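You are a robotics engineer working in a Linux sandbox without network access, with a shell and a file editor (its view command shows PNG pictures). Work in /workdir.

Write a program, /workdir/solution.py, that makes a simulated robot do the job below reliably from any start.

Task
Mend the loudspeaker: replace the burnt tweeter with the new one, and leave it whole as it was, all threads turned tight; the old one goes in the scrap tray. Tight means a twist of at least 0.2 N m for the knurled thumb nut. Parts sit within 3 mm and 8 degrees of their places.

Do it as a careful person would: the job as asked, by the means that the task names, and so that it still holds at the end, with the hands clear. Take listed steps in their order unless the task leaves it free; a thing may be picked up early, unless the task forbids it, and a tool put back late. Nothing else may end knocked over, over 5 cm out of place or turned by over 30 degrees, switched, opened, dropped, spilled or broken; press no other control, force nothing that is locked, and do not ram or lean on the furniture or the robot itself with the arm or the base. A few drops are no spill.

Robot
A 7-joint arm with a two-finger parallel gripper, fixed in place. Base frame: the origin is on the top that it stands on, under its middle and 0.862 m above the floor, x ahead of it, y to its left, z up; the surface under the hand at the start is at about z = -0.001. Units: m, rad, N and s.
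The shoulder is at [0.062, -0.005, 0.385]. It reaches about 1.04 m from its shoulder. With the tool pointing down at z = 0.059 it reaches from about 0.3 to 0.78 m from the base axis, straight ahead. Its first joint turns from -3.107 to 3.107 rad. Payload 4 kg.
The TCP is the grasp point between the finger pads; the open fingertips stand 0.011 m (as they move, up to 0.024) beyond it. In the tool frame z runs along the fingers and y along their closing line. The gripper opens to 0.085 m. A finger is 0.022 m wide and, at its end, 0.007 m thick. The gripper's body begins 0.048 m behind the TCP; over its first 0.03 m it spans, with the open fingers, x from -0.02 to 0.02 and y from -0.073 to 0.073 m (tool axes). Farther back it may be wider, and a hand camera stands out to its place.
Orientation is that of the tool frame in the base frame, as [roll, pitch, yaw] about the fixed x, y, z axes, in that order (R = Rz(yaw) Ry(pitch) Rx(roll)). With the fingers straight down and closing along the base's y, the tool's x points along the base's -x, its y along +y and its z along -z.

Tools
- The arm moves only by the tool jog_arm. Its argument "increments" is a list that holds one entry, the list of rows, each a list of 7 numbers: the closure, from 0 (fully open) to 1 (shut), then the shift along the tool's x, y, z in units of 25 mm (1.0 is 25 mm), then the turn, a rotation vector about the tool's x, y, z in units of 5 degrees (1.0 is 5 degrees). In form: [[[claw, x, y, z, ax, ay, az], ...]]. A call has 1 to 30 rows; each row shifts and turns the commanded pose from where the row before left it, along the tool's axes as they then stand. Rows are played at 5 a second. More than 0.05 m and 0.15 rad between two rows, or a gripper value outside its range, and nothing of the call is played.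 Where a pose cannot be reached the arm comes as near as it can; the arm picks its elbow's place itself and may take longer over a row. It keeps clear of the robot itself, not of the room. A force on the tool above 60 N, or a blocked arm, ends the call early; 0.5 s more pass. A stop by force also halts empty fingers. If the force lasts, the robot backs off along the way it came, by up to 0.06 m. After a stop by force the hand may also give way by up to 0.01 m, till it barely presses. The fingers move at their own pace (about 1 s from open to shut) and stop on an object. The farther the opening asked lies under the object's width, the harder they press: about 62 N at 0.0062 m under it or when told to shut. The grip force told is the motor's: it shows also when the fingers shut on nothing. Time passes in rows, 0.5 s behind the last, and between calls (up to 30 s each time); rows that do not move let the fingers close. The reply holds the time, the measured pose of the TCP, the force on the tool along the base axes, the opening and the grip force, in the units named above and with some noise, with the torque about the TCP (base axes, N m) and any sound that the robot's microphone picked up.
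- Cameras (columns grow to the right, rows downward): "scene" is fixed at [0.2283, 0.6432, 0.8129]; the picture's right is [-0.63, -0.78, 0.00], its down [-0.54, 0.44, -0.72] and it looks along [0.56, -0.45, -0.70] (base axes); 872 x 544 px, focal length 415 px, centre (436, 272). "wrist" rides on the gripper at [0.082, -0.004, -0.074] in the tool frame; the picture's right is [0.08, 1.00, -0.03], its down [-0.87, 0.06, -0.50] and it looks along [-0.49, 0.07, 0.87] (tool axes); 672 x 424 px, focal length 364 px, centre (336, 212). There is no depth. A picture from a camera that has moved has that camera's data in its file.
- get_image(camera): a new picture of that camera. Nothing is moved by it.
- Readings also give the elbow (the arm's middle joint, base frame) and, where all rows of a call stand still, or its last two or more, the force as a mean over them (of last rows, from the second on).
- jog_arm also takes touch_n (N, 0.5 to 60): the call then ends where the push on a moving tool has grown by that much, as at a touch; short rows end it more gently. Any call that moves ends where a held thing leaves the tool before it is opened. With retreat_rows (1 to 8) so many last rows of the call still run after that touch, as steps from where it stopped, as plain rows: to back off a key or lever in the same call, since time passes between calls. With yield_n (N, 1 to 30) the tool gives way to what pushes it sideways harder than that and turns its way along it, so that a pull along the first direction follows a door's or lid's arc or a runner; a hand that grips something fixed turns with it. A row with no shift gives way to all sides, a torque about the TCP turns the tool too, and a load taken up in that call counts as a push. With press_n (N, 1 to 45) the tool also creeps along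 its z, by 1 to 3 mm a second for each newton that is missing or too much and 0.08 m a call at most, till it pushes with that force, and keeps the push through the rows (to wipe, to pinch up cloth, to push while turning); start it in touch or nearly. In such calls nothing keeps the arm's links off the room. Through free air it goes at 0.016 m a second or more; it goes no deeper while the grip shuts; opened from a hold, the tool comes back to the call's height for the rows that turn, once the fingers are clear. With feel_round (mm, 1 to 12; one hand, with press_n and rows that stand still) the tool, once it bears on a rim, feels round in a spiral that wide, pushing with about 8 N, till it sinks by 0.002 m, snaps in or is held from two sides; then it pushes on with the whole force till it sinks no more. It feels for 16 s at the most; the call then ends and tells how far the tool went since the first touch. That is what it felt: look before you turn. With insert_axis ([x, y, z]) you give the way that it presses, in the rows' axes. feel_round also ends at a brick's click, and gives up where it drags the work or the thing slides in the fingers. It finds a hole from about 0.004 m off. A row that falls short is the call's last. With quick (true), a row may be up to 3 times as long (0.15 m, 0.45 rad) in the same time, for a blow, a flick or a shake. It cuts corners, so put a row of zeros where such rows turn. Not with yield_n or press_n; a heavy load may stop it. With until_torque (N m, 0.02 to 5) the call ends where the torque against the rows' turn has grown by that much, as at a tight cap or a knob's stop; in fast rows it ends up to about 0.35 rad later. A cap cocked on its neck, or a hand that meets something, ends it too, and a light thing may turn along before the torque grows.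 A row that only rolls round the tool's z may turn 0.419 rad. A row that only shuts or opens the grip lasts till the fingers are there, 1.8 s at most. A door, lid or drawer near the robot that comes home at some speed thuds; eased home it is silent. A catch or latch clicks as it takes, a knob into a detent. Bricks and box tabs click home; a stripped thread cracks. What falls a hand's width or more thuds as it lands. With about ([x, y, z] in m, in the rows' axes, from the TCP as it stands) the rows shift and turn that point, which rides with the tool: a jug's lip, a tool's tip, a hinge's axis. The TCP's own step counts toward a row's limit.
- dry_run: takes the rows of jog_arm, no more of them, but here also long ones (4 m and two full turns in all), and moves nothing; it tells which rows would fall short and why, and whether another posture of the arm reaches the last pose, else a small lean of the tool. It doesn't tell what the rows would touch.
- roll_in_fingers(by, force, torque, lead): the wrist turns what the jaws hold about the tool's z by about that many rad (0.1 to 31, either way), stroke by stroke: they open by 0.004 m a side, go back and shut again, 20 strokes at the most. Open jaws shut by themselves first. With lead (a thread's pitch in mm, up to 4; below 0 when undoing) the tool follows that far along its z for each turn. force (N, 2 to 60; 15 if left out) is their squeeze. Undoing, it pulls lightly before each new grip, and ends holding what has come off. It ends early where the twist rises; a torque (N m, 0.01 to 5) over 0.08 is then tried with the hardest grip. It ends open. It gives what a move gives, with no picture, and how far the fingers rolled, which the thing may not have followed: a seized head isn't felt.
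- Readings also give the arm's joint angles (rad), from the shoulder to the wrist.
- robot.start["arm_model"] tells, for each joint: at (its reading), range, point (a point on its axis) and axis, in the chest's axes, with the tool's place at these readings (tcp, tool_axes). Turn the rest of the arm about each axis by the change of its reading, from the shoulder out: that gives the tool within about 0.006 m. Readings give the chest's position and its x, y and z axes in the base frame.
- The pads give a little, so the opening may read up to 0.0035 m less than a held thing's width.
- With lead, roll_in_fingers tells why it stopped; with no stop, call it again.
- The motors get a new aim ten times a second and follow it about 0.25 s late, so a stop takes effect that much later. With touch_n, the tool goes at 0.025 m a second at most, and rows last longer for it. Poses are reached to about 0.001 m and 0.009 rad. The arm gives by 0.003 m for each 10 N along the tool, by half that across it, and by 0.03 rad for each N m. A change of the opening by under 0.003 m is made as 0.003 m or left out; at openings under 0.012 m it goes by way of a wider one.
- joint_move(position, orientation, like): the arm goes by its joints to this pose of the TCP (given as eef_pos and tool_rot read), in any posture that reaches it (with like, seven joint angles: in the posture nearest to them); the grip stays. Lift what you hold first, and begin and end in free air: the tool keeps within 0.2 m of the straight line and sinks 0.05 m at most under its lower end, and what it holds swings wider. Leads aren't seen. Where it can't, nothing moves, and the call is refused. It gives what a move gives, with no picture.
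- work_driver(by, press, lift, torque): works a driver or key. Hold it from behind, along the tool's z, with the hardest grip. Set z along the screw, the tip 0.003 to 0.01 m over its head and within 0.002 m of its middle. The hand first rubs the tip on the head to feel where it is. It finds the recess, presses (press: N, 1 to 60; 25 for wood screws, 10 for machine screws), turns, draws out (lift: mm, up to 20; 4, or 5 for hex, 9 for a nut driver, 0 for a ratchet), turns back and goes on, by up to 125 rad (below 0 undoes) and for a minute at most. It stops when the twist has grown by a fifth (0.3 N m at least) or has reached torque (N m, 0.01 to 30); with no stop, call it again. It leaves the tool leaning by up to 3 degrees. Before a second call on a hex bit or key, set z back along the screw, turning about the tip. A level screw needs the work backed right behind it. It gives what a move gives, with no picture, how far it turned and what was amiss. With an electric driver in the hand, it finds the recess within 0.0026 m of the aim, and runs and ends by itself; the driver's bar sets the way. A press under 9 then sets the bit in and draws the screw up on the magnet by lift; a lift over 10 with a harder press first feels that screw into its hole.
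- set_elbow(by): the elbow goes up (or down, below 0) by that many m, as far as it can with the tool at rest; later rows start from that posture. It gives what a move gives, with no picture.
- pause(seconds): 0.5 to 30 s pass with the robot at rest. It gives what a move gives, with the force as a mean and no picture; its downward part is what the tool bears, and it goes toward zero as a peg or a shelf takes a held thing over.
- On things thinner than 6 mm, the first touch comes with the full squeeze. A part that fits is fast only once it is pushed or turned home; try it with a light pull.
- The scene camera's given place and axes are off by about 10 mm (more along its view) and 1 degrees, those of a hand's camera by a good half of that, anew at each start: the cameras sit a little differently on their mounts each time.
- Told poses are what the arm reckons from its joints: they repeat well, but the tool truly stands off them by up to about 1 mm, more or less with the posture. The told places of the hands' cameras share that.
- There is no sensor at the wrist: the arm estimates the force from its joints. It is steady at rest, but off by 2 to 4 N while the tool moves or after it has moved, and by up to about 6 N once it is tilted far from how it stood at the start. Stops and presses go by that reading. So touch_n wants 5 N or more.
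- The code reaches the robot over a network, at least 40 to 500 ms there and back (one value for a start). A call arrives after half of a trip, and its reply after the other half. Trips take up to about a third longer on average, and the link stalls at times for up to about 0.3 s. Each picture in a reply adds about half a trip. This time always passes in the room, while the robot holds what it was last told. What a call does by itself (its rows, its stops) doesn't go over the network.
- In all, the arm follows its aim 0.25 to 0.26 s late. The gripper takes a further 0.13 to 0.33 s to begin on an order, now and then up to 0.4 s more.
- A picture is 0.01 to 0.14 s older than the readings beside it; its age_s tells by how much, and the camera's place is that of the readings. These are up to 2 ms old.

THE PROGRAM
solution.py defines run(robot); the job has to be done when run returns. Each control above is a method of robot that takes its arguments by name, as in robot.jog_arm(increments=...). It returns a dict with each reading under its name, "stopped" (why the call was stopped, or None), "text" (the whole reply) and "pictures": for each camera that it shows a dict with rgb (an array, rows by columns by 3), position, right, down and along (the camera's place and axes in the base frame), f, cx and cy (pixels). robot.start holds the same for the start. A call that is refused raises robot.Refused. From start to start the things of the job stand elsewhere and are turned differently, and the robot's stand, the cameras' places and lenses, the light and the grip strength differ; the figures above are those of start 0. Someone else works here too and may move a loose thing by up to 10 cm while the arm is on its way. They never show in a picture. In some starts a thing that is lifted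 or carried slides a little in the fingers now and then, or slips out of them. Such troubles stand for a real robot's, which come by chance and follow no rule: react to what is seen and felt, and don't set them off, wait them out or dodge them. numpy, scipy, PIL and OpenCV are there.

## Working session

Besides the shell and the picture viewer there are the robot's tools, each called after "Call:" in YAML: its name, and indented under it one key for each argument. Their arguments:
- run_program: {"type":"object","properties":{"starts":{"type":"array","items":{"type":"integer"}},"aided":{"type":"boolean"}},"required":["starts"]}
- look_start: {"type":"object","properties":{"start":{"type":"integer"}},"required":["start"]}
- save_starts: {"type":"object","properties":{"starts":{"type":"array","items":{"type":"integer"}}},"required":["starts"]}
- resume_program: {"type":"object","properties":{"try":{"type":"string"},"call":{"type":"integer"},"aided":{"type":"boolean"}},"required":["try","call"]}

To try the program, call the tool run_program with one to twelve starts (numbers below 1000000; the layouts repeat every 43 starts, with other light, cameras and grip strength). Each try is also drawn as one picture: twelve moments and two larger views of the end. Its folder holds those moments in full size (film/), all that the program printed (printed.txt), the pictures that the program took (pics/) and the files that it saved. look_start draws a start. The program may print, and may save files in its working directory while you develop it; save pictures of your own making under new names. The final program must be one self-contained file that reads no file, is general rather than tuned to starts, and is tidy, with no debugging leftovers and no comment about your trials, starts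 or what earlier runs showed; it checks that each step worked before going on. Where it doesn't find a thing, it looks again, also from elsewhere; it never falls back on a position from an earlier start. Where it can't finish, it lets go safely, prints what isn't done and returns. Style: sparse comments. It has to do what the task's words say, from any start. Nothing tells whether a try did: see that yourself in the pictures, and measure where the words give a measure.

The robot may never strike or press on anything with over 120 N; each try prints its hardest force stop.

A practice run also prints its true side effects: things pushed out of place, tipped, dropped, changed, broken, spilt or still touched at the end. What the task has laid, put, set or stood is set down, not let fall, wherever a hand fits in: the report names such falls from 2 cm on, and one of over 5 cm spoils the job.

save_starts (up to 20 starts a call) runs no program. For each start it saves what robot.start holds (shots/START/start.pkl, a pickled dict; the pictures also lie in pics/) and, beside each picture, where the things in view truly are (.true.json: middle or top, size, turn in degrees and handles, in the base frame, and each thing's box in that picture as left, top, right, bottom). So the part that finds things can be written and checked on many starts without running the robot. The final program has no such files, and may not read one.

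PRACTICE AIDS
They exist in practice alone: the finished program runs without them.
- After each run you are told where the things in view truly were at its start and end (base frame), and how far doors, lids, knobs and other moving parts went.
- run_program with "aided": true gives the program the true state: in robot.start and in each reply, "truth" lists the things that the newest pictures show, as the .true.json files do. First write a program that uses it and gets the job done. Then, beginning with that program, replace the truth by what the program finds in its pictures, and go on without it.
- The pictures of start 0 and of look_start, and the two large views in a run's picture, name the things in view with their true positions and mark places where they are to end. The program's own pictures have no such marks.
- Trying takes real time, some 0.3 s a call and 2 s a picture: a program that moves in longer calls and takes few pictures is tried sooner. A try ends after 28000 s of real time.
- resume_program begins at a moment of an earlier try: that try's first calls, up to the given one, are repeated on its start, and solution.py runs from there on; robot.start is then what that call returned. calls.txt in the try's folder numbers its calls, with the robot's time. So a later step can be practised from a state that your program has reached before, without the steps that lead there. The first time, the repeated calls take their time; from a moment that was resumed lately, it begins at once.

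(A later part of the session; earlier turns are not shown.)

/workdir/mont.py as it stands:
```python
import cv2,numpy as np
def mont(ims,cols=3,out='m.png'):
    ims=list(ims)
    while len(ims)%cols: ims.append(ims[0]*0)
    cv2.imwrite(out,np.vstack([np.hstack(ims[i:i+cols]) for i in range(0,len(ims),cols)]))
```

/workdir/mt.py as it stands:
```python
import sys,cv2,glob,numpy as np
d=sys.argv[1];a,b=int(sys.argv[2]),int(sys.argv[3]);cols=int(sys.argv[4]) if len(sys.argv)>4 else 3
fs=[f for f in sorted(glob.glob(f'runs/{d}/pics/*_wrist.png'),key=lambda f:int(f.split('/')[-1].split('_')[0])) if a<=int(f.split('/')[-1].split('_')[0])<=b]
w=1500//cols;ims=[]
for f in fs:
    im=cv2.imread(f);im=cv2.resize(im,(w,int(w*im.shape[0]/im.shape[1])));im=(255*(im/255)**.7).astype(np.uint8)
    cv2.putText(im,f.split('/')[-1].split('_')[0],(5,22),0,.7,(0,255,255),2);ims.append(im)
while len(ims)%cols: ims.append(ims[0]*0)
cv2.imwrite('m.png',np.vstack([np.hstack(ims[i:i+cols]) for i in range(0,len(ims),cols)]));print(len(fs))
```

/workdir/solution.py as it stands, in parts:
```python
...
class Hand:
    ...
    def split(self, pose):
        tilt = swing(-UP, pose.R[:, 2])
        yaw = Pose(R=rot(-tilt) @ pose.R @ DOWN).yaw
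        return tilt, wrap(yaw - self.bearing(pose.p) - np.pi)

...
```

Call:
run_program:
  starts: [207,208,209,210,211,212,213,214,215,216]
  aided: false

```text
start 207: the program ran to its end; ended at 1062 s after 609 calls; force stops 0; side effects: none; picture: runs/029_start207/film.png
truly, at the start (base frame, m): bookshelf loudspeaker cabinet middle [0.54, -0.049, 0.065], turned 176.0 degrees; new tweeter middle [0.318, -0.128, 0.017], turned -141.0 degrees; tweeter clamp bracket middle [0.472, -0.044, 0.114], turned 176.0 degrees; knurled thumb nut middle [0.475, 0.004, 0.125], turned 176.0 degrees; knurled thumb nut middle [0.469, -0.093, 0.125], turned 176.0 degrees; burnt tweeter middle [0.472, -0.044, 0.111], turned 176.0 degrees; scrap tray top [0.818, -0.114, 0.003], turned -85.0 degrees; repair board middle [0.581, -0.069, -0.005], turned 177.0 degrees; carbon record brush middle [0.638, -0.25, 0.003], turned -13.0 degrees; power valve middle [0.376, -0.265, 0.02], turned -55.0 degrees
truly, at the end (base frame, m): bookshelf loudspeaker cabinet middle [0.541, -0.051, 0.065], turned 176.0 degrees; new tweeter middle [0.473, -0.047, 0.11], turned -112.0 degrees; tweeter clamp bracket middle [0.473, -0.047, 0.114], turned 176.0 degrees; knurled thumb nut middle [0.477, 0.002, 0.125], turned -54.0 degrees; knurled thumb nut middle [0.47, -0.095, 0.125], turned -133.0 degrees; burnt tweeter middle [0.82, -0.116, 0.021], turned 133.0 degrees; scrap tray top [0.82, -0.114, 0.003], turned -85.0 degrees; repair board middle [0.582, -0.069, -0.005], turned 177.0 degrees; power valve middle [0.376, -0.265, 0.02], turned -55.0 degrees; power valve middle [0.323, -0.264, 0.02], turned -108.0 degrees; power valve middle [0.253, -0.261, 0.02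], turned -68.0 degrees; compact disc middle [0.483, -0.307, -0.009], turned -63.0 degrees; carbon record brush middle [0.638, -0.25, 0.003], turned -13.0 degrees; work bench middle drawer middle [0.518, -0.145, -0.134], slid to 0.0 (shut 0.0, open 0.347); valve tester test key middle [0.143, -0.335, 0.064], slid to -0.0 (shut 0.0, open 0.002)
truly, parts that move: remote stop key slides from 0 (shut) to 2 (open) mm: -0 at the start, -0 to -0 on the way, -0 at the end; remote next key slides from 0 (shut) to 2 (open) mm: -0 at the start, -0 to -0 on the way, -0 at the end; remote pause key slides from 0 (shut) to 2 (open) mm: -0 at the start, -0 to -0 on the way, -0 at the end; remote track three key slides from 0 (shut) to 2 (open) mm: -0 at the start, -0 to -0 on the way, -0 at the end; work bench middle drawer slides from 0 (shut) to 347 (open) mm: 0 at the start, 0 to 0 on the way, 0 at the end; valve tester test key slides from 0 (shut) to 2 (open) mm: -0 at the start, -0 to -0 on the way, -0 at the end; remote track six key slides from 0 (shut) to 2 (open) mm: -0 at the start, -0 to -0 on the way, -0 at the end; remote track two key slides from 0 (shut) to 2 (open) mm: -0 at the start, -0 to -0 on the way, -0 at the end
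The new tweeter is fitted, the thumb nuts are tight, and the burnt tweeter is in the tray.

start 208: the program ran to its end; ended at 948 s after 578 calls; force stops 0; side effects: none; picture: runs/029_start208/film.png
truly, at the start (base frame, m): bookshelf loudspeaker cabinet middle [0.589, -0.105, 0.07], turned 160.0 degrees; new tweeter middle [0.361, -0.087, 0.023], turned 95.0 degrees; tweeter clamp bracket middle [0.527, -0.082, 0.119], turned 160.0 degrees; knurled thumb nut middle [0.543, -0.038, 0.13], turned 160.0 degrees; knurled thumb nut middle [0.511, -0.127, 0.13], turned 47.0 degrees; burnt tweeter middle [0.527, -0.082, 0.116], turned 160.0 degrees; scrap tray top [0.789, -0.238, 0.01], turned 60.0 degrees; power valve middle [0.424, -0.263, 0.029], turned -97.0 degrees; repair board middle [0.579, -0.128, 0.001], turned 165.0 degrees; carbon record brush middle [0.636, -0.321, 0.012], turned -15.0 degrees; power valve middle [0.302, -0.282, 0.029], turned -104.0 degrees; compact disc middle [0.477, -0.374, -0.003], turned -93.0 degrees; remote stop key middle [0.668, -0.401, 0.018], slid to -0.0 (shut 0.0, open 0.002); scrap tray middle [0.789, -0.238, 0.018], turned 60.0 degrees; remote pause key middle [0.667, -0.419, 0.018], slid to -0.0 (shut 0.0, open 0.002); remote next key middle [0.695, -0.403, 0.018], slid to -0.0 (shut 0.0, open 0.002)
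truly, at the end (base frame, m): bookshelf loudspeaker cabinet middle [0.59, -0.105, 0.07], turned 159.0 degrees; new tweeter middle [0.528, -0.082, 0.115], turned 148.0 degrees; tweeter clamp bracket middle [0.527, -0.081, 0.119], turned 159.0 degrees; knurled thumb nut middle [0.545, -0.037, 0.13], turned -48.0 degrees; knurled thumb nut middle [0.511, -0.126, 0.13], turned -169.0 degrees; burnt tweeter middle [0.79, -0.239, 0.027], turned 149.0 degrees; scrap tray top [0.789, -0.238, 0.01], turned 60.0 degrees; power valve middle [0.424, -0.263, 0.029], turned -97.0 degrees; repair board middle [0.579, -0.128, 0.001], turned 165.0 degrees; power valve middle [0.302, -0.282, 0.029], turned -104.0 degrees; power valve middle [0.199, -0.203, 0.029], turned -121.0 degrees; carbon record brush middle [0.636, -0.321, 0.012], turned -15.0 degrees; compact disc middle [0.477, -0.374, -0.003], turned -93.0 degrees
truly, parts that move: remote stop key slides from 0 (shut) to 2 (open) mm: -0 at the start, -0 to -0 on the way, -0 at the end; remote pause key slides from 0 (shut) to 2 (open) mm: -0 at the start, -0 to -0 on the way, -0 at the end; remote next key slides from 0 (shut) to 2 (open) mm: -0 at the start, -0 to -0 on the way, -0 at the end; work bench middle drawer slides from 0 (shut) to 373 (open) mm: 0 at the start, 0 to 0 on the way, 0 at the end; remote track three key slides from 0 (shut) to 2 (open) mm: -0 at the start, -0 to -0 on the way, -0 at the end; remote track six key slides from 0 (shut) to 2 (open) mm: -0 at the start, -0 to -0 on the way, -0 at the end; valve tester test key slides from 0 (shut) to 2 (open) mm: -0 at the start, -0 to -0 on the way, -0 at the end; valve tester power switch turns from 0 (shut) to 36 (open) degrees: -0 at the start,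 -0 to -0 on the way, -0 at the end
The new tweeter is fitted, the thumb nuts are tight, and the burnt tweeter is in the tray.

start 209: the program ran to its end; ended at 1086 s after 569 calls; force stops 0; side effects: none; picture: runs/029_start209/film.png
truly, at the start (base frame, m): bookshelf loudspeaker cabinet middle [0.528, -0.13, 0.076], turned 169.0 degrees; new tweeter middle [0.265, -0.155, 0.027], turned -49.0 degrees; tweeter clamp bracket middle [0.463, -0.117, 0.127], turned 169.0 degrees; knurled thumb nut middle [0.472, -0.07, 0.139], turned 41.0 degrees; knurled thumb nut middle [0.453, -0.164, 0.138], turned 169.0 degrees; burnt tweeter middle [0.463, -0.117, 0.123], turned 169.0 degrees; scrap tray top [0.734, -0.189, 0.012], turned 0.0 degrees; loudspeaker leaflet middle [0.512, -0.527, 0.143], turned 172.0 degrees; carbon record brush middle [0.552, -0.313, 0.013], turned -11.0 degrees; compact disc middle [0.412, -0.309, 0.0], turned -146.0 degrees; power valve middle [0.288, -0.297, 0.03], turned -103.0 degrees; remote stop key middle [0.627, -0.359, 0.02], slid to -0.0 (shut 0.0, open 0.002); remote pause key middle [0.63, -0.376, 0.02], slid to -0.0 (shut 0.0, open 0.002); power valve middle [0.24, -0.255, 0.03], turned -99.0 degrees; remote open key middle [0.634, -0.393, 0.02], slid to -0.0 (shut 0.0, open 0.002); velvet record pad middle [0.594, -0.44, 0.018], turned -2.0 degrees
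truly, at the end (base frame, m): bookshelf loudspeaker cabinet middle [0.529, -0.13, 0.076], turned 168.0 degrees; new tweeter middle [0.463, -0.117, 0.123], turned -28.0 degrees; tweeter clamp bracket middle [0.462, -0.116, 0.127], turned 168.0 degrees; knurled thumb nut middle [0.473, -0.069, 0.138], turned -118.0 degrees; knurled thumb nut middle [0.453, -0.164, 0.138], turned -12.0 degrees; burnt tweeter middle [0.735, -0.189, 0.031], turned 171.0 degrees; scrap tray top [0.735, -0.189, 0.012], turned 0.0 degrees; repair board middle [0.528, -0.123, 0.004], turned 172.0 degrees; power valve middle [0.24, -0.255, 0.03], turned -99.0 degrees; power valve middle [0.288, -0.297, 0.03], turned -103.0 degrees; compact disc middle [0.412, -0.309, 0.0], turned -146.0 degrees; carbon record brush middle [0.552, -0.313, 0.013], turned -11.0 degrees; power valve middle [0.165, -0.256, 0.03], turned -58.0 degrees; work bench middle drawer middle [0.457, -0.192, -0.125], slid to 0.0 (shut 0.0, open 0.348); scrap tray middle [0.735, -0.189, 0.02], turned 0.0 degrees
truly, parts that move: remote stop key slides from 0 (shut) to 2 (open) mm: -0 at the start, -0 to -0 on the way, -0 at the end; remote pause key slides from 0 (shut) to 2 (open) mm: -0 at the start, -0 to -0 on the way, -0 at the end; remote open key slides from 0 (shut) to 2 (open) mm: -0 at the start, -0 to -0 on the way, -0 at the end; remote next key slides from 0 (shut) to 2 (open) mm: -0 at the start, -0 to -0 on the way, -0 at the end; remote track three key slides from 0 (shut) to 2 (open) mm: -0 at the start, -0 to -0 on the way, -0 at the end; remote play key slides from 0 (shut) to 2 (open) mm: -0 at the start, -0 to -0 on the way, -0 at the end; work bench middle drawer slides from 0 (shut) to 348 (open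) mm: 0 at the start, 0 to 0 on the way, 0 at the end; valve tester test key slides from 0 (shut) to 2 (open) mm: -0 at the start, -0 to -0 on the way, -0 at the end
The new tweeter is fitted, the thumb nuts are tight, and the burnt tweeter is in the tray.

start 210: the program ran to its end; ended at 1392 s after 836 calls; force stops 0; side effects: none; picture: runs/029_start210/film.png
truly, at the start (base frame, m): bookshelf loudspeaker cabinet middle [0.689, -0.142, 0.07], turned 165.0 degrees; new tweeter middle [0.512, -0.07, 0.021], turned -27.0 degrees; tweeter clamp bracket middle [0.614, -0.122, 0.121], turned 165.0 degrees; knurled thumb nut middle [0.629, -0.068, 0.131], turned 165.0 degrees; knurled thumb nut middle [0.6, -0.176, 0.133], turned -75.0 degrees; burnt tweeter middle [0.614, -0.122, 0.116], turned 165.0 degrees; scrap tray top [0.877, -0.206, 0.007], turned -11.0 degrees
truly, at the end (base frame, m): bookshelf loudspeaker cabinet middle [0.688, -0.141, 0.07], turned 164.0 degrees; new tweeter middle [0.614, -0.12, 0.116], turned -21.0 degrees; tweeter clamp bracket middle [0.613, -0.12, 0.12], turned 164.0 degrees; knurled thumb nut middle [0.629, -0.067, 0.131], turned 123.0 degrees; knurled thumb nut middle [0.599, -0.174, 0.131], turned 14.0 degrees; burnt tweeter middle [0.873, -0.183, 0.025], turned -170.0 degrees; scrap tray top [0.877, -0.205, 0.007], turned -11.0 degrees; repair board middle [0.666, -0.118, -0.002], turned 171.0 degrees; power valve middle [0.486, -0.293, 0.027], turned -143.0 degrees; carbon record brush middle [0.683, -0.316, 0.009], turned 1.0 degrees; power valve middle [0.322, -0.205, 0.027], turned -150.0 degrees; power valve middle [0.389, -0.323, 0.027], turned -121.0 degrees; compact disc middle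 [0.568, -0.356, -0.006], turned -81.0 degrees; scrap tray middle [0.877, -0.205, 0.016], turned -11.0 degrees
truly, parts that move: remote stop key slides from 0 (shut) to 2 (open) mm: -0 at the start, -0 to -0 on the way, -0 at the end; remote next key slides from 0 (shut) to 2 (open) mm: -0 at the start, -0 to -0 on the way, -0 at the end; remote track three key slides from 0 (shut) to 2 (open) mm: -0 at the start, -0 to -0 on the way, -0 at the end; remote pause key slides from 0 (shut) to 2 (open) mm: -0 at the start, -0 to -0 on the way, -0 at the end; remote play key slides from 0 (shut) to 2 (open) mm: -0 at the start, -0 to -0 on the way, -0 at the end; remote track six key slides from 0 (shut) to 2 (open) mm: -0 at the start, -0 to -0 on the way, -0 at the end; remote open key slides from 0 (shut) to 2 (open) mm: -0 at the start, -0 to -0 on the way, -0 at the end; valve tester test key slides from 0 (shut) to 2 (open) mm: -0 at the start, -0 to -0 on the way, -0 at the end
The new tweeter is fitted, the thumb nuts are tight, and the burnt tweeter is in the tray.

start 211: the program ran to its end; ended at 1023 s after 611 calls; force stops 0; side effects: none; picture: runs/029_start211/film.png
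truly, at the start (base frame, m): bookshelf loudspeaker cabinet middle [0.535, -0.079, 0.071], turned 168.0 degrees; new tweeter middle [0.326, -0.038, 0.023], turned -60.0 degrees; tweeter clamp bracket middle [0.468, -0.065, 0.121], turned 168.0 degrees; knurled thumb nut middle [0.478, -0.017, 0.131], turned 168.0 degrees; knurled thumb nut middle [0.458, -0.113, 0.133], turned -39.0 degrees; burnt tweeter middle [0.468, -0.065, 0.117], turned 168.0 degrees; scrap tray top [0.742, -0.176, 0.009], turned 43.0 degrees; loudspeaker leaflet middle [0.52, -0.479, 0.135], turned 168.0 degrees; carbon record brush middle [0.553, -0.289, 0.014], turned 16.0 degrees; power valve middle [0.325, -0.205, 0.026], turned -80.0 degrees; compact disc middle [0.441, -0.252, -0.002], turned -98.0 degrees; velvet record pad middle [0.588, -0.394, 0.014], turned -2.0 degrees; power valve middle [0.258, -0.204, 0.026], turned -105.0 degrees; remote stop key middle [0.627, -0.324, 0.015], slid to -0.0 (shut 0.0, open 0.002); remote pause key middle [0.629, -0.341, 0.015], slid to -0.0 (shut 0.0, open 0.002); remote open key middle [0.63, -0.357, 0.015], slid to -0.0 (shut 0.0, open 0.002)
truly, at the end (base frame, m): bookshelf loudspeaker cabinet middle [0.536, -0.079, 0.071], turned 168.0 degrees; new tweeter middle [0.469, -0.065, 0.117], turned 2.0 degrees; tweeter clamp bracket middle [0.468, -0.065, 0.12], turned 168.0 degrees; knurled thumb nut middle [0.479, -0.017, 0.131], turned -138.0 degrees; knurled thumb nut middle [0.459, -0.113, 0.131], turned -23.0 degrees; burnt tweeter middle [0.741, -0.178, 0.027], turned 161.0 degrees; power valve middle [0.325, -0.205, 0.026], turned -80.0 degrees; repair board middle [0.56, -0.089, 0.001], turned 168.0 degrees; power valve middle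 [0.258, -0.204, 0.026], turned -105.0 degrees; compact disc middle [0.441, -0.252, -0.002], turned -98.0 degrees; power valve middle [0.187, -0.195, 0.026], turned -150.0 degrees; carbon record brush middle [0.553, -0.289, 0.014], turned 16.0 degrees; work bench middle drawer middle [0.487, -0.152, -0.124], slid to 0.0 (shut 0.0, open 0.337); scrap tray middle [0.742, -0.176, 0.016], turned 43.0 degrees
truly, parts that move: remote stop key slides from 0 (shut) to 2 (open) mm: -0 at the start, -0 to -0 on the way, -0 at the end; remote pause key slides from 0 (shut) to 2 (open) mm: -0 at the start, -0 to -0 on the way, -0 at the end; remote open key slides from 0 (shut) to 2 (open) mm: -0 at the start, -0 to -0 on the way, -0 at the end; remote next key slides from 0 (shut) to 2 (open) mm: -0 at the start, -0 to -0 on the way, -0 at the end; work bench middle drawer slides from 0 (shut) to 337 (open) mm: 0 at the start, 0 to 0 on the way, 0 at the end; remote play key slides from 0 (shut) to 2 (open) mm: -0 at the start, -0 to -0 on the way, -0 at the end; work bench right drawer slides from 0 (shut) to 337 (open) mm: 0 at the start, 0 to 0 on the way, 0 at the end; record washer suction lips slides from 0 (shut) to 3 (open) mm: -0 at the start, -0 to -0 on the way, -0 at the end
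The new tweeter is fitted, the thumb nuts are tight, and the burnt tweeter is in the tray.

start 212: the program ran to its end; ended at 846 s after 607 calls; force stops 0; side effects: none; picture: runs/029_start212/film.png
truly, at the start (base frame, m): bookshelf loudspeaker cabinet middle [0.574, 0.206, 0.074], turned -165.0 degrees; new tweeter middle [0.385, 0.077, 0.025], turned -21.0 degrees; tweeter clamp bracket middle [0.508, 0.188, 0.125], turned -165.0 degrees; knurled thumb nut middle [0.495, 0.236, 0.135], turned -165.0 degrees; knurled thumb nut middle [0.521, 0.141, 0.137], turned -122.0 degrees; burnt tweeter middle [0.508, 0.188, 0.121], turned -165.0 degrees; scrap tray top [0.809, 0.175, 0.011], turned -168.0 degrees; repair board middle [0.571, 0.164, 0.002], turned -171.0 degrees; power valve middle [0.377, -0.055, 0.03], turned -98.0 degrees
truly, at the end (base frame, m): bookshelf loudspeaker cabinet middle [0.575, 0.207, 0.074], turned -166.0 degrees; new tweeter middle [0.508, 0.19, 0.121], turned 20.0 degrees; tweeter clamp bracket middle [0.507, 0.19, 0.124], turned -166.0 degrees; knurled thumb nut middle [0.496, 0.238, 0.135], turned 62.0 degrees; knurled thumb nut middle [0.52, 0.142, 0.136], turned -160.0 degrees; burnt tweeter middle [0.809, 0.174, 0.029], turned -174.0 degrees; scrap tray top [0.81, 0.175, 0.011], turned -168.0 degrees; repair board middle [0.572, 0.165, 0.002], turned -171.0 degrees; power valve middle [0.377, -0.055, 0.03], turned -98.0 degrees; compact disc middle [0.529, -0.058, -0.002], turned -111.0 degrees; power valve middle [0.355, -0.118, 0.03], turned -92.0 degrees; carbon record brush middle [0.647, -0.05, 0.017], turned 43.0 degrees; power valve middle [0.305, -0.11, 0.03], turned -40.0 degrees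; work bench middle drawer middle [0.535, 0.068, -0.139], slid to 0.0 (shut 0.0, open 0.379)
truly, parts that move: remote stop key slides from 0 (shut) to 2 (open) mm: -0 at the start, -0 to -0 on the way, -0 at the end; remote next key slides from 0 (shut) to 2 (open) mm: -0 at the start, -0 to -0 on the way, -0 at the end; remote track three key slides from 0 (shut) to 2 (open) mm: -0 at the start, -0 to -0 on the way, -0 at the end; remote track six key slides from 0 (shut) to 2 (open) mm: -0 at the start, -0 to -0 on the way, -0 at the end; remote pause key slides from 0 (shut) to 2 (open) mm: -0 at the start, -0 to -0 on the way, -0 at the end; work bench middle drawer slides from 0 (shut) to 379 (open) mm: 0 at the start, 0 to 0 on the way, 0 at the end; valve tester test key slides from 0 (shut) to 2 (open) mm: -0 at the start, -0 to -0 on the way, -0 at the end; remote track five key slides from 0 (shut) to 2 (open) mm: -0 at the start, -0 to -0 on the way, -0 at the end
The new tweeter is fitted, the thumb nuts are tight, and the burnt tweeter is in the tray.

start 213: the program ran to its end; ended at 1046 s after 694 calls; force stops 0; side effects: none; picture: runs/029_start213/film.png
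truly, at the start (base frame, m): bookshelf loudspeaker cabinet middle [0.546, 0.034, 0.068], turned 176.0 degrees; new tweeter middle [0.375, 0.035, 0.023], turned -98.0 degrees; tweeter clamp bracket middle [0.476, 0.039, 0.115], turned 176.0 degrees; knurled thumb nut middle [0.479, 0.089, 0.126], turned 115.0 degrees; knurled thumb nut middle [0.472, -0.012, 0.125], turned 176.0 degrees; burnt tweeter middle [0.476, 0.039, 0.111], turned 176.0 degrees; loudspeaker leaflet middle [0.592, -0.381, 0.141], turned 177.0 degrees; power valve middle [0.339, -0.159, 0.028], turned -52.0 degrees; power valve middle [0.271, -0.176, 0.028], turned -118.0 degrees; valve tester cord middle [0.326, -0.442, 0.017]; valve tester test key middle [0.128, -0.242, 0.073], slid to -0.0 (shut 0.0, open 0.002); power valve middle [0.422, -0.154, 0.028], turned -137.0 degrees; valve tester middle [0.135, -0.286, 0.066], turned 177.0 degrees; valve tester plug middle [0.402, -0.568, 0.051], turned 177.0 degrees; compact disc middle [0.515, -0.191, -0.001], turned -126.0 degrees; record washer plug middle [0.513, -0.574, 0.051], turned 177.0 degrees
truly, at the end (base frame, m): bookshelf loudspeaker cabinet middle [0.547, 0.033, 0.068], turned 176.0 degrees; new tweeter middle [0.476, 0.038, 0.111], turned 103.0 degrees; tweeter clamp bracket middle [0.476, 0.038, 0.114], turned 175.0 degrees; knurled thumb nut middle [0.48, 0.089, 0.125], turned -56.0 degrees; knurled thumb nut middle [0.472, -0.012, 0.125], turned -15.0 degrees; burnt tweeter middle [0.755, -0.033, 0.027], turned 165.0 degrees; power valve middle [0.422, -0.154, 0.028], turned -137.0 degrees; power valve middle [0.339, -0.159, 0.028], turned -52.0 degrees; repair board middle [0.57, 0.023, 0.002], turned 177.0 degrees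; power valve middle [0.271, -0.176, 0.028], turned -118.0 degrees; compact disc middle [0.515, -0.191, -0.001], turned -126.0 degrees; carbon record brush middle [0.644, -0.147, 0.016], turned -4.0 degrees; work bench middle drawer middle [0.505, -0.053, -0.126], slid to 0.0 (shut 0.0, open 0.348); scrap tray middle [0.754, -0.031, 0.017], turned 48.0 degrees; valve tester test key middle [0.128, -0.242, 0.073], slid to -0.0 (shut 0.0, open 0.002)
truly, parts that move: valve tester test key slides from 0 (shut) to 2 (open) mm: -0 at the start, -0 to -0 on the way, -0 at the end; work bench middle drawer slides from 0 (shut) to 348 (open) mm: 0 at the start, 0 to 0 on the way, 0 at the end; remote next key slides from 0 (shut) to 2 (open) mm: -0 at the start, -0 to -0 on the way, -0 at the end; remote track three key slides from 0 (shut) to 2 (open) mm: -0 at the start, -0 to -0 on the way, -0 at the end; record washer suction lips slides from 0 (shut) to 3 (open) mm: -0 at the start, -0 to -0 on the way, -0 at the end; remote track six key slides from 0 (shut) to 2 (open) mm: -0 at the start, -0 to -0 on the way, -0 at the end; remote stop key slides from 0 (shut) to 2 (open) mm: -0 at the start, -0 to -0 on the way, -0 at the end; remote track two key slides from 0 (shut) to 2 (open) mm: -0 at the start, -0 to -0 on the way, -0 at the end
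The new tweeter is fitted, the thumb nuts are tight, and the burnt tweeter is in the tray.

start 214: the program ran to its end; ended at 1091 s after 653 calls; force stops 0; side effects: none; picture: runs/029_start214/film.png
truly, at the start (base frame, m): bookshelf loudspeaker cabinet middle [0.555, -0.15, 0.071], turned 149.0 degrees; new tweeter middle [0.316, -0.114, 0.022], turned 132.0 degrees; tweeter clamp bracket middle [0.5, -0.116, 0.122], turned 149.0 degrees; knurled thumb nut middle [0.524, -0.076, 0.132], turned 149.0 degrees; knurled thumb nut middle [0.476, -0.156, 0.133], turned -104.0 degrees; burnt tweeter middle [0.5, -0.116, 0.118], turned 149.0 degrees; scrap tray top [0.79, -0.263, 0.008], turned 150.0 degrees
truly, at the end (base frame, m): bookshelf loudspeaker cabinet middle [0.555, -0.15, 0.071], turned 148.0 degrees; new tweeter middle [0.499, -0.116, 0.117], turned 169.0 degrees; tweeter clamp bracket middle [0.499, -0.116, 0.121], turned 148.0 degrees; knurled thumb nut middle [0.524, -0.077, 0.132], turned 64.0 degrees; knurled thumb nut middle [0.475, -0.156, 0.132], turned -92.0 degrees; burnt tweeter middle [0.789, -0.264, 0.026], turned 160.0 degrees; scrap tray top [0.79, -0.263, 0.008], turned 150.0 degrees; repair board middle [0.571, -0.163, -0.001], turned 167.0 degrees; power valve middle [0.392, -0.296, 0.025], turned -91.0 degrees; power valve middle [0.301, -0.275, 0.025], turned -103.0 degrees; power valve middle [0.262, -0.304, 0.025], turned -109.0 degrees; compact disc middle [0.479, -0.375, -0.005], turned -79.0 degrees; carbon record brush middle [0.615, -0.352, 0.012], turned 2.0 degrees
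truly, parts that move: remote stop key slides from 0 (shut) to 2 (open) mm: -0 at the start, -0 to -0 on the way, -0 at the end; remote next key slides from 0 (shut) to 2 (open) mm: -0 at the start, -0 to -0 on the way, -0 at the end; remote track three key slides from 0 (shut) to 2 (open) mm: -0 at the start, -0 to -0 on the way, -0 at the end; remote pause key slides from 0 (shut) to 2 (open) mm: -0 at the start, -0 to -0 on the way, -0 at the end; work bench middle drawer slides from 0 (shut) to 346 (open) mm: 0 at the start, 0 to 0 on the way, 0 at the end; remote track six key slides from 0 (shut) to 2 (open) mm: -0 at the start, -0 to -0 on the way, -0 at the end; remote track two key slides from 0 (shut) to 2 (open) mm: -0 at the start, -0 to -0 on the way, -0 at the end; remote track five key slides from 0 (shut) to 2 (open) mm: -0 at the start, -0 to -0 on the way, -0 at the end
The new tweeter is fitted, the thumb nuts are tight, and the burnt tweeter is in the tray.

start 215: the program ran to its end; ended at 1148 s after 727 calls; force stops 0; side effects: none; picture: runs/029_start215/film.png
truly, at the start (base frame, m): bookshelf loudspeaker cabinet middle [0.596, 0.007, 0.075], turned -172.0 degrees; new tweeter middle [0.356, 0.046, 0.026], turned -67.0 degrees; tweeter clamp bracket middle [0.528, -0.003, 0.126], turned -172.0 degrees; knurled thumb nut middle [0.521, 0.046, 0.137], turned -22.0 degrees; knurled thumb nut middle [0.535, -0.052, 0.137], turned -158.0 degrees; burnt tweeter middle [0.528, -0.003, 0.122], turned -172.0 degrees; scrap tray top [0.849, 0.001, 0.012], turned -75.0 degrees; repair board middle [0.614, 0.051, 0.003], turned -175.0 degrees
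truly, at the end (base frame, m): bookshelf loudspeaker cabinet middle [0.596, 0.007, 0.075], turned -172.0 degrees; new tweeter middle [0.529, -0.002, 0.121], turned -110.0 degrees; tweeter clamp bracket middle [0.528, -0.002, 0.125], turned -172.0 degrees; knurled thumb nut middle [0.522, 0.046, 0.136], turned 128.0 degrees; knurled thumb nut middle [0.536, -0.051, 0.136], turned 72.0 degrees; burnt tweeter middle [0.85, 0.0, 0.03], turned -147.0 degrees; scrap tray top [0.85, 0.001, 0.012], turned -75.0 degrees; repair board middle [0.614, 0.051, 0.003], turned -175.0 degrees; power valve middle [0.451, -0.208, 0.032], turned -113.0 degrees; power valve middle [0.333, -0.158, 0.032], turned -85.0 degrees; compact disc middle [0.594, -0.165, -0.001], turned -72.0 degrees; power valve middle [0.248, -0.207, 0.032], turned -136.0 degrees; carbon record brush middle [0.742, -0.157, 0.018], turned 39.0 degrees
truly, parts that move: remote stop key slides from 0 (shut) to 2 (open) mm: -0 at the start, -0 to -0 on the way, -0 at the end; remote next key slides from 0 (shut) to 2 (open) mm: -0 at the start, -0 to -0 on the way, -0 at the end; remote pause key slides from 0 (shut) to 2 (open) mm: -0 at the start, -0 to -0 on the way, -0 at the end; remote track three key slides from 0 (shut) to 2 (open) mm: -0 at the start, -0 to -0 on the way, -0 at the end; remote track six key slides from 0 (shut) to 2 (open) mm: -0 at the start, -0 to -0 on the way, -0 at the end; remote track two key slides from 0 (shut) to 2 (open) mm: -0 at the start, -0 to -0 on the way, -0 at the end; remote track five key slides from 0 (shut) to 2 (open) mm: -0 at the start, -0 to -0 on the way, -0 at the end; remote track eight key slides from 0 (shut) to 2 (open) mm: -0 at the start, -0 to -0 on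 the way, -0 at the end
The new tweeter is fitted, the thumb nuts are tight, and the burnt tweeter is in the tray.

start 216: the program ran to its end; ended at 939 s after 605 calls; force stops 0; side effects: none; picture: runs/029_start216/film.png
truly, at the start (base frame, m): bookshelf loudspeaker cabinet middle [0.64, -0.186, 0.07], turned 167.0 degrees; new tweeter middle [0.455, -0.143, 0.022], turned 71.0 degrees; tweeter clamp bracket middle [0.572, -0.171, 0.12], turned 167.0 degrees; knurled thumb nut middle [0.583, -0.122, 0.131], turned -178.0 degrees; knurled thumb nut middle [0.561, -0.22, 0.131], turned 161.0 degrees; burnt tweeter middle [0.572, -0.171, 0.116], turned 167.0 degrees; scrap tray top [0.857, -0.237, 0.008], turned -20.0 degrees; repair board middle [0.646, -0.156, 0.0], turned 167.0 degrees; power valve middle [0.405, -0.284, 0.025], turned -72.0 degrees
truly, at the end (base frame, m): bookshelf loudspeaker cabinet middle [0.64, -0.186, 0.07], turned 167.0 degrees; new tweeter middle [0.572, -0.172, 0.116], turned 53.0 degrees; tweeter clamp bracket middle [0.571, -0.171, 0.12], turned 167.0 degrees; knurled thumb nut middle [0.583, -0.122, 0.13], turned 174.0 degrees; knurled thumb nut middle [0.561, -0.22, 0.13], turned 176.0 degrees; burnt tweeter middle [0.86, -0.227, 0.025], turned -156.0 degrees; scrap tray top [0.857, -0.237, 0.008], turned -20.0 degrees; power valve middle [0.449, -0.313, 0.025], turned -102.0 degrees; power valve middle [0.405, -0.284, 0.025], turned -72.0 degrees; repair board middle [0.646, -0.156, 0.0], turned 167.0 degrees; compact disc middle [0.525, -0.322, -0.004], turned -46.0 degrees; power valve middle [0.336, -0.286, 0.025], turned -133.0 degrees; carbon record brush middle [0.672, -0.34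, 0.014], turned -23.0 degrees; loudspeaker leaflet middle [0.601, -0.555, 0.137], turned 167.0 degrees; velvet record pad middle [0.673, -0.468, 0.014], turned -3.0 degrees; scrap tray middle [0.857, -0.237, 0.015], turned -20.0 degrees
truly, parts that move: remote stop key slides from 0 (shut) to 2 (open) mm: -0 at the start, -0 to -0 on the way, -0 at the end; remote next key slides from 0 (shut) to 2 (open) mm: -0 at the start, -0 to -0 on the way, -0 at the end; remote track three key slides from 0 (shut) to 2 (open) mm: -0 at the start, -0 to -0 on the way, -0 at the end; remote track six key slides from 0 (shut) to 2 (open) mm: -0 at the start, -0 to -0 on the way, -0 at the end; remote pause key slides from 0 (shut) to 2 (open) mm: -0 at the start, -0 to -0 on the way, -0 at the end; remote play key slides from 0 (shut) to 2 (open) mm: -0 at the start, -0 to -0 on the way, -0 at the end; record washer suction lips slides from 0 (shut) to 3 (open) mm: -0 at the start, -0 to -0 on the way, -0 at the end; record washer suction arm turns from 0 (shut) to 54 (open) degrees: 0 at the start, 0 to 0 on the way, 0 at the end
The new tweeter is fitted, the thumb nuts are tight, and the burnt tweeter is in the tray.
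```

```bash
cd /workdir && cmp solution.py runs/029_start216/solution.py && echo "solution.py is the file that ran" && grep -n "^import\|^from\|print(" solution.py | cut -c1-140 && python3 - <<'E'
import glob,cv2,numpy as np
from mont import mont
ims=[]
for d in sorted(glob.glob('runs/029_start*')):
    f=max(glob.glob(d+'/pics/*_wrist.png'),key=lambda f:int(f.split('/')[-1].split('_')[0]))
    im=cv2.resize((255*(cv2.imread(f)/255)**.7).astype(np.uint8),(380,240))
    cv2.putText(im,d[-3:],(5,22),0,.7,(0,255,255),2);ims.append(im)
mont(ims,4)
E
```

```text
solution.py is the file that ran
1:from contextlib import suppress
3:import cv2
4:import numpy as np
5:from scipy import ndimage
6:from scipy.optimize import least_squares
7:from scipy.spatial.transform import Rotation
1328:            print(f"Stopped: {trouble}. Not done: {', '.join(name for name, *_ in steps[number:])}.")
1330:    print("The new tweeter is fitted, the thumb nuts are tight, and the burnt tweeter is in the tray.")
```

View /workdir/m.png

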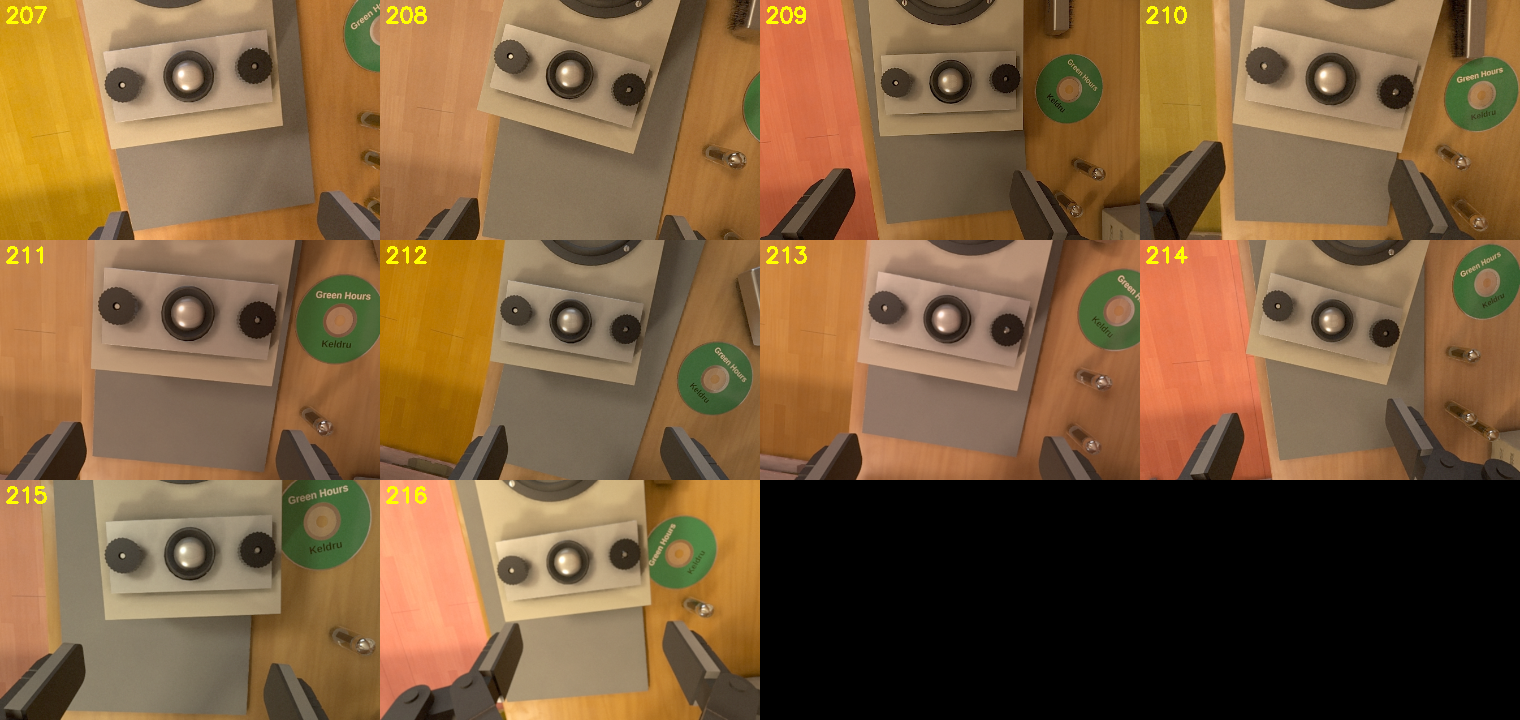

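```bash
cd /workdir && python3 - <<'E'
import glob
for d in sorted(glob.glob('runs/029_start*')):
    seq=[];n=0
    for l in open(d+'/calls.txt'):
        if 'get_image' in l: seq.append(n);n=0
        else: n+=1
    big=[i for i,x in enumerate(seq) if x>22]
    names=sorted(int(f.split('/')[-1].split('_')[0]) for f in glob.glob(d+'/pics/*.png') if '/000_' not in f)
    a,b=big[0],big[3] if len(big)>3 else big[-1]
    print(d[-3:],'pics',names[a],'-',names[b],':',*seq[a:b+1])
E
```

```text
207 pics 113 - 378 : 41 4 1 5 41 4 1 1 1 6 5 1 1 6 4 1 1 7 4 1 1 1 1 1 1 1 6 4 1 6 6 1 34 6 5 1 34
208 pics 101 - 389 : 41 4 1 6 41 4 1 1 1 7 1 4 1 1 6 1 5 1 1 7 4 1 9 1 1 1 1 1 5 6 4 1 7 5 1 35 6 4 1 35
209 pics 101 - 356 : 41 4 1 5 41 4 1 1 1 6 4 1 1 7 5 1 1 7 4 1 7 5 1 6 4 1 34 6 4 1 35
210 pics 120 - 383 : 57 4 1 5 41 1 5 1 1 1 6 1 4 1 1 7 5 1 1 6 1 1 5 1 7 5 1 6 4 1 35 6 4 1 35
211 pics 101 - 361 : 41 4 1 6 41 4 1 1 1 7 5 1 1 7 5 1 1 6 4 1 7 5 1 6 5 1 36 6 5 1 34
212 pics 100 - 355 : 41 4 1 5 41 4 1 1 1 6 4 1 1 7 5 1 1 7 5 1 6 4 1 6 6 1 34 6 4 1 35
213 pics 102 - 367 : 41 4 1 5 49 4 1 1 1 6 5 1 1 7 5 1 1 7 4 1 7 4 1 6 5 1 35 6 6 1 34
214 pics 101 - 357 : 41 5 1 5 41 4 1 1 1 6 4 1 1 6 5 1 1 7 5 1 6 1 4 1 6 4 1 34 6 4 1 35
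215 pics 101 - 359 : 41 4 1 5 41 5 1 1 1 6 4 1 1 6 5 1 1 7 4 1 6 5 1 6 4 1 35 7 7 1 35
216 pics 103 - 371 : 41 4 1 5 41 4 1 1 1 6 4 1 1 7 5 1 1 6 4 1 1 1 1 1 1 1 7 4 1 6 4 1 35 7 5 1 36
```

```bash
cd /workdir && python3 mt.py 029_start208 213 275 5
```

```text
14
```

View /workdir/m.png

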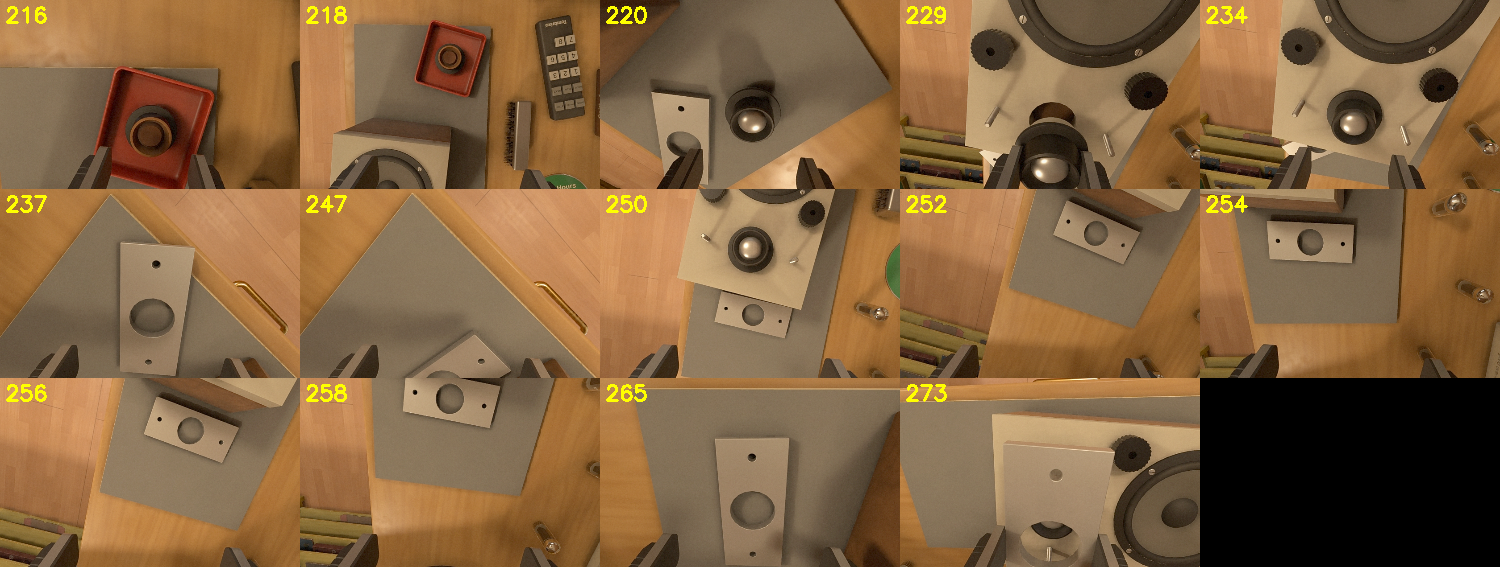

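```bash
cd /workdir && wc -l solution.py && cmp solution.py final.py && echo same && python3 -m py_compile solution.py && echo compiles && grep -nE "truth|open\(|pickle|imwrite|\.save\(|np\.load" solution.py | head
```

```text
1330 solution.py
same
compiles
```

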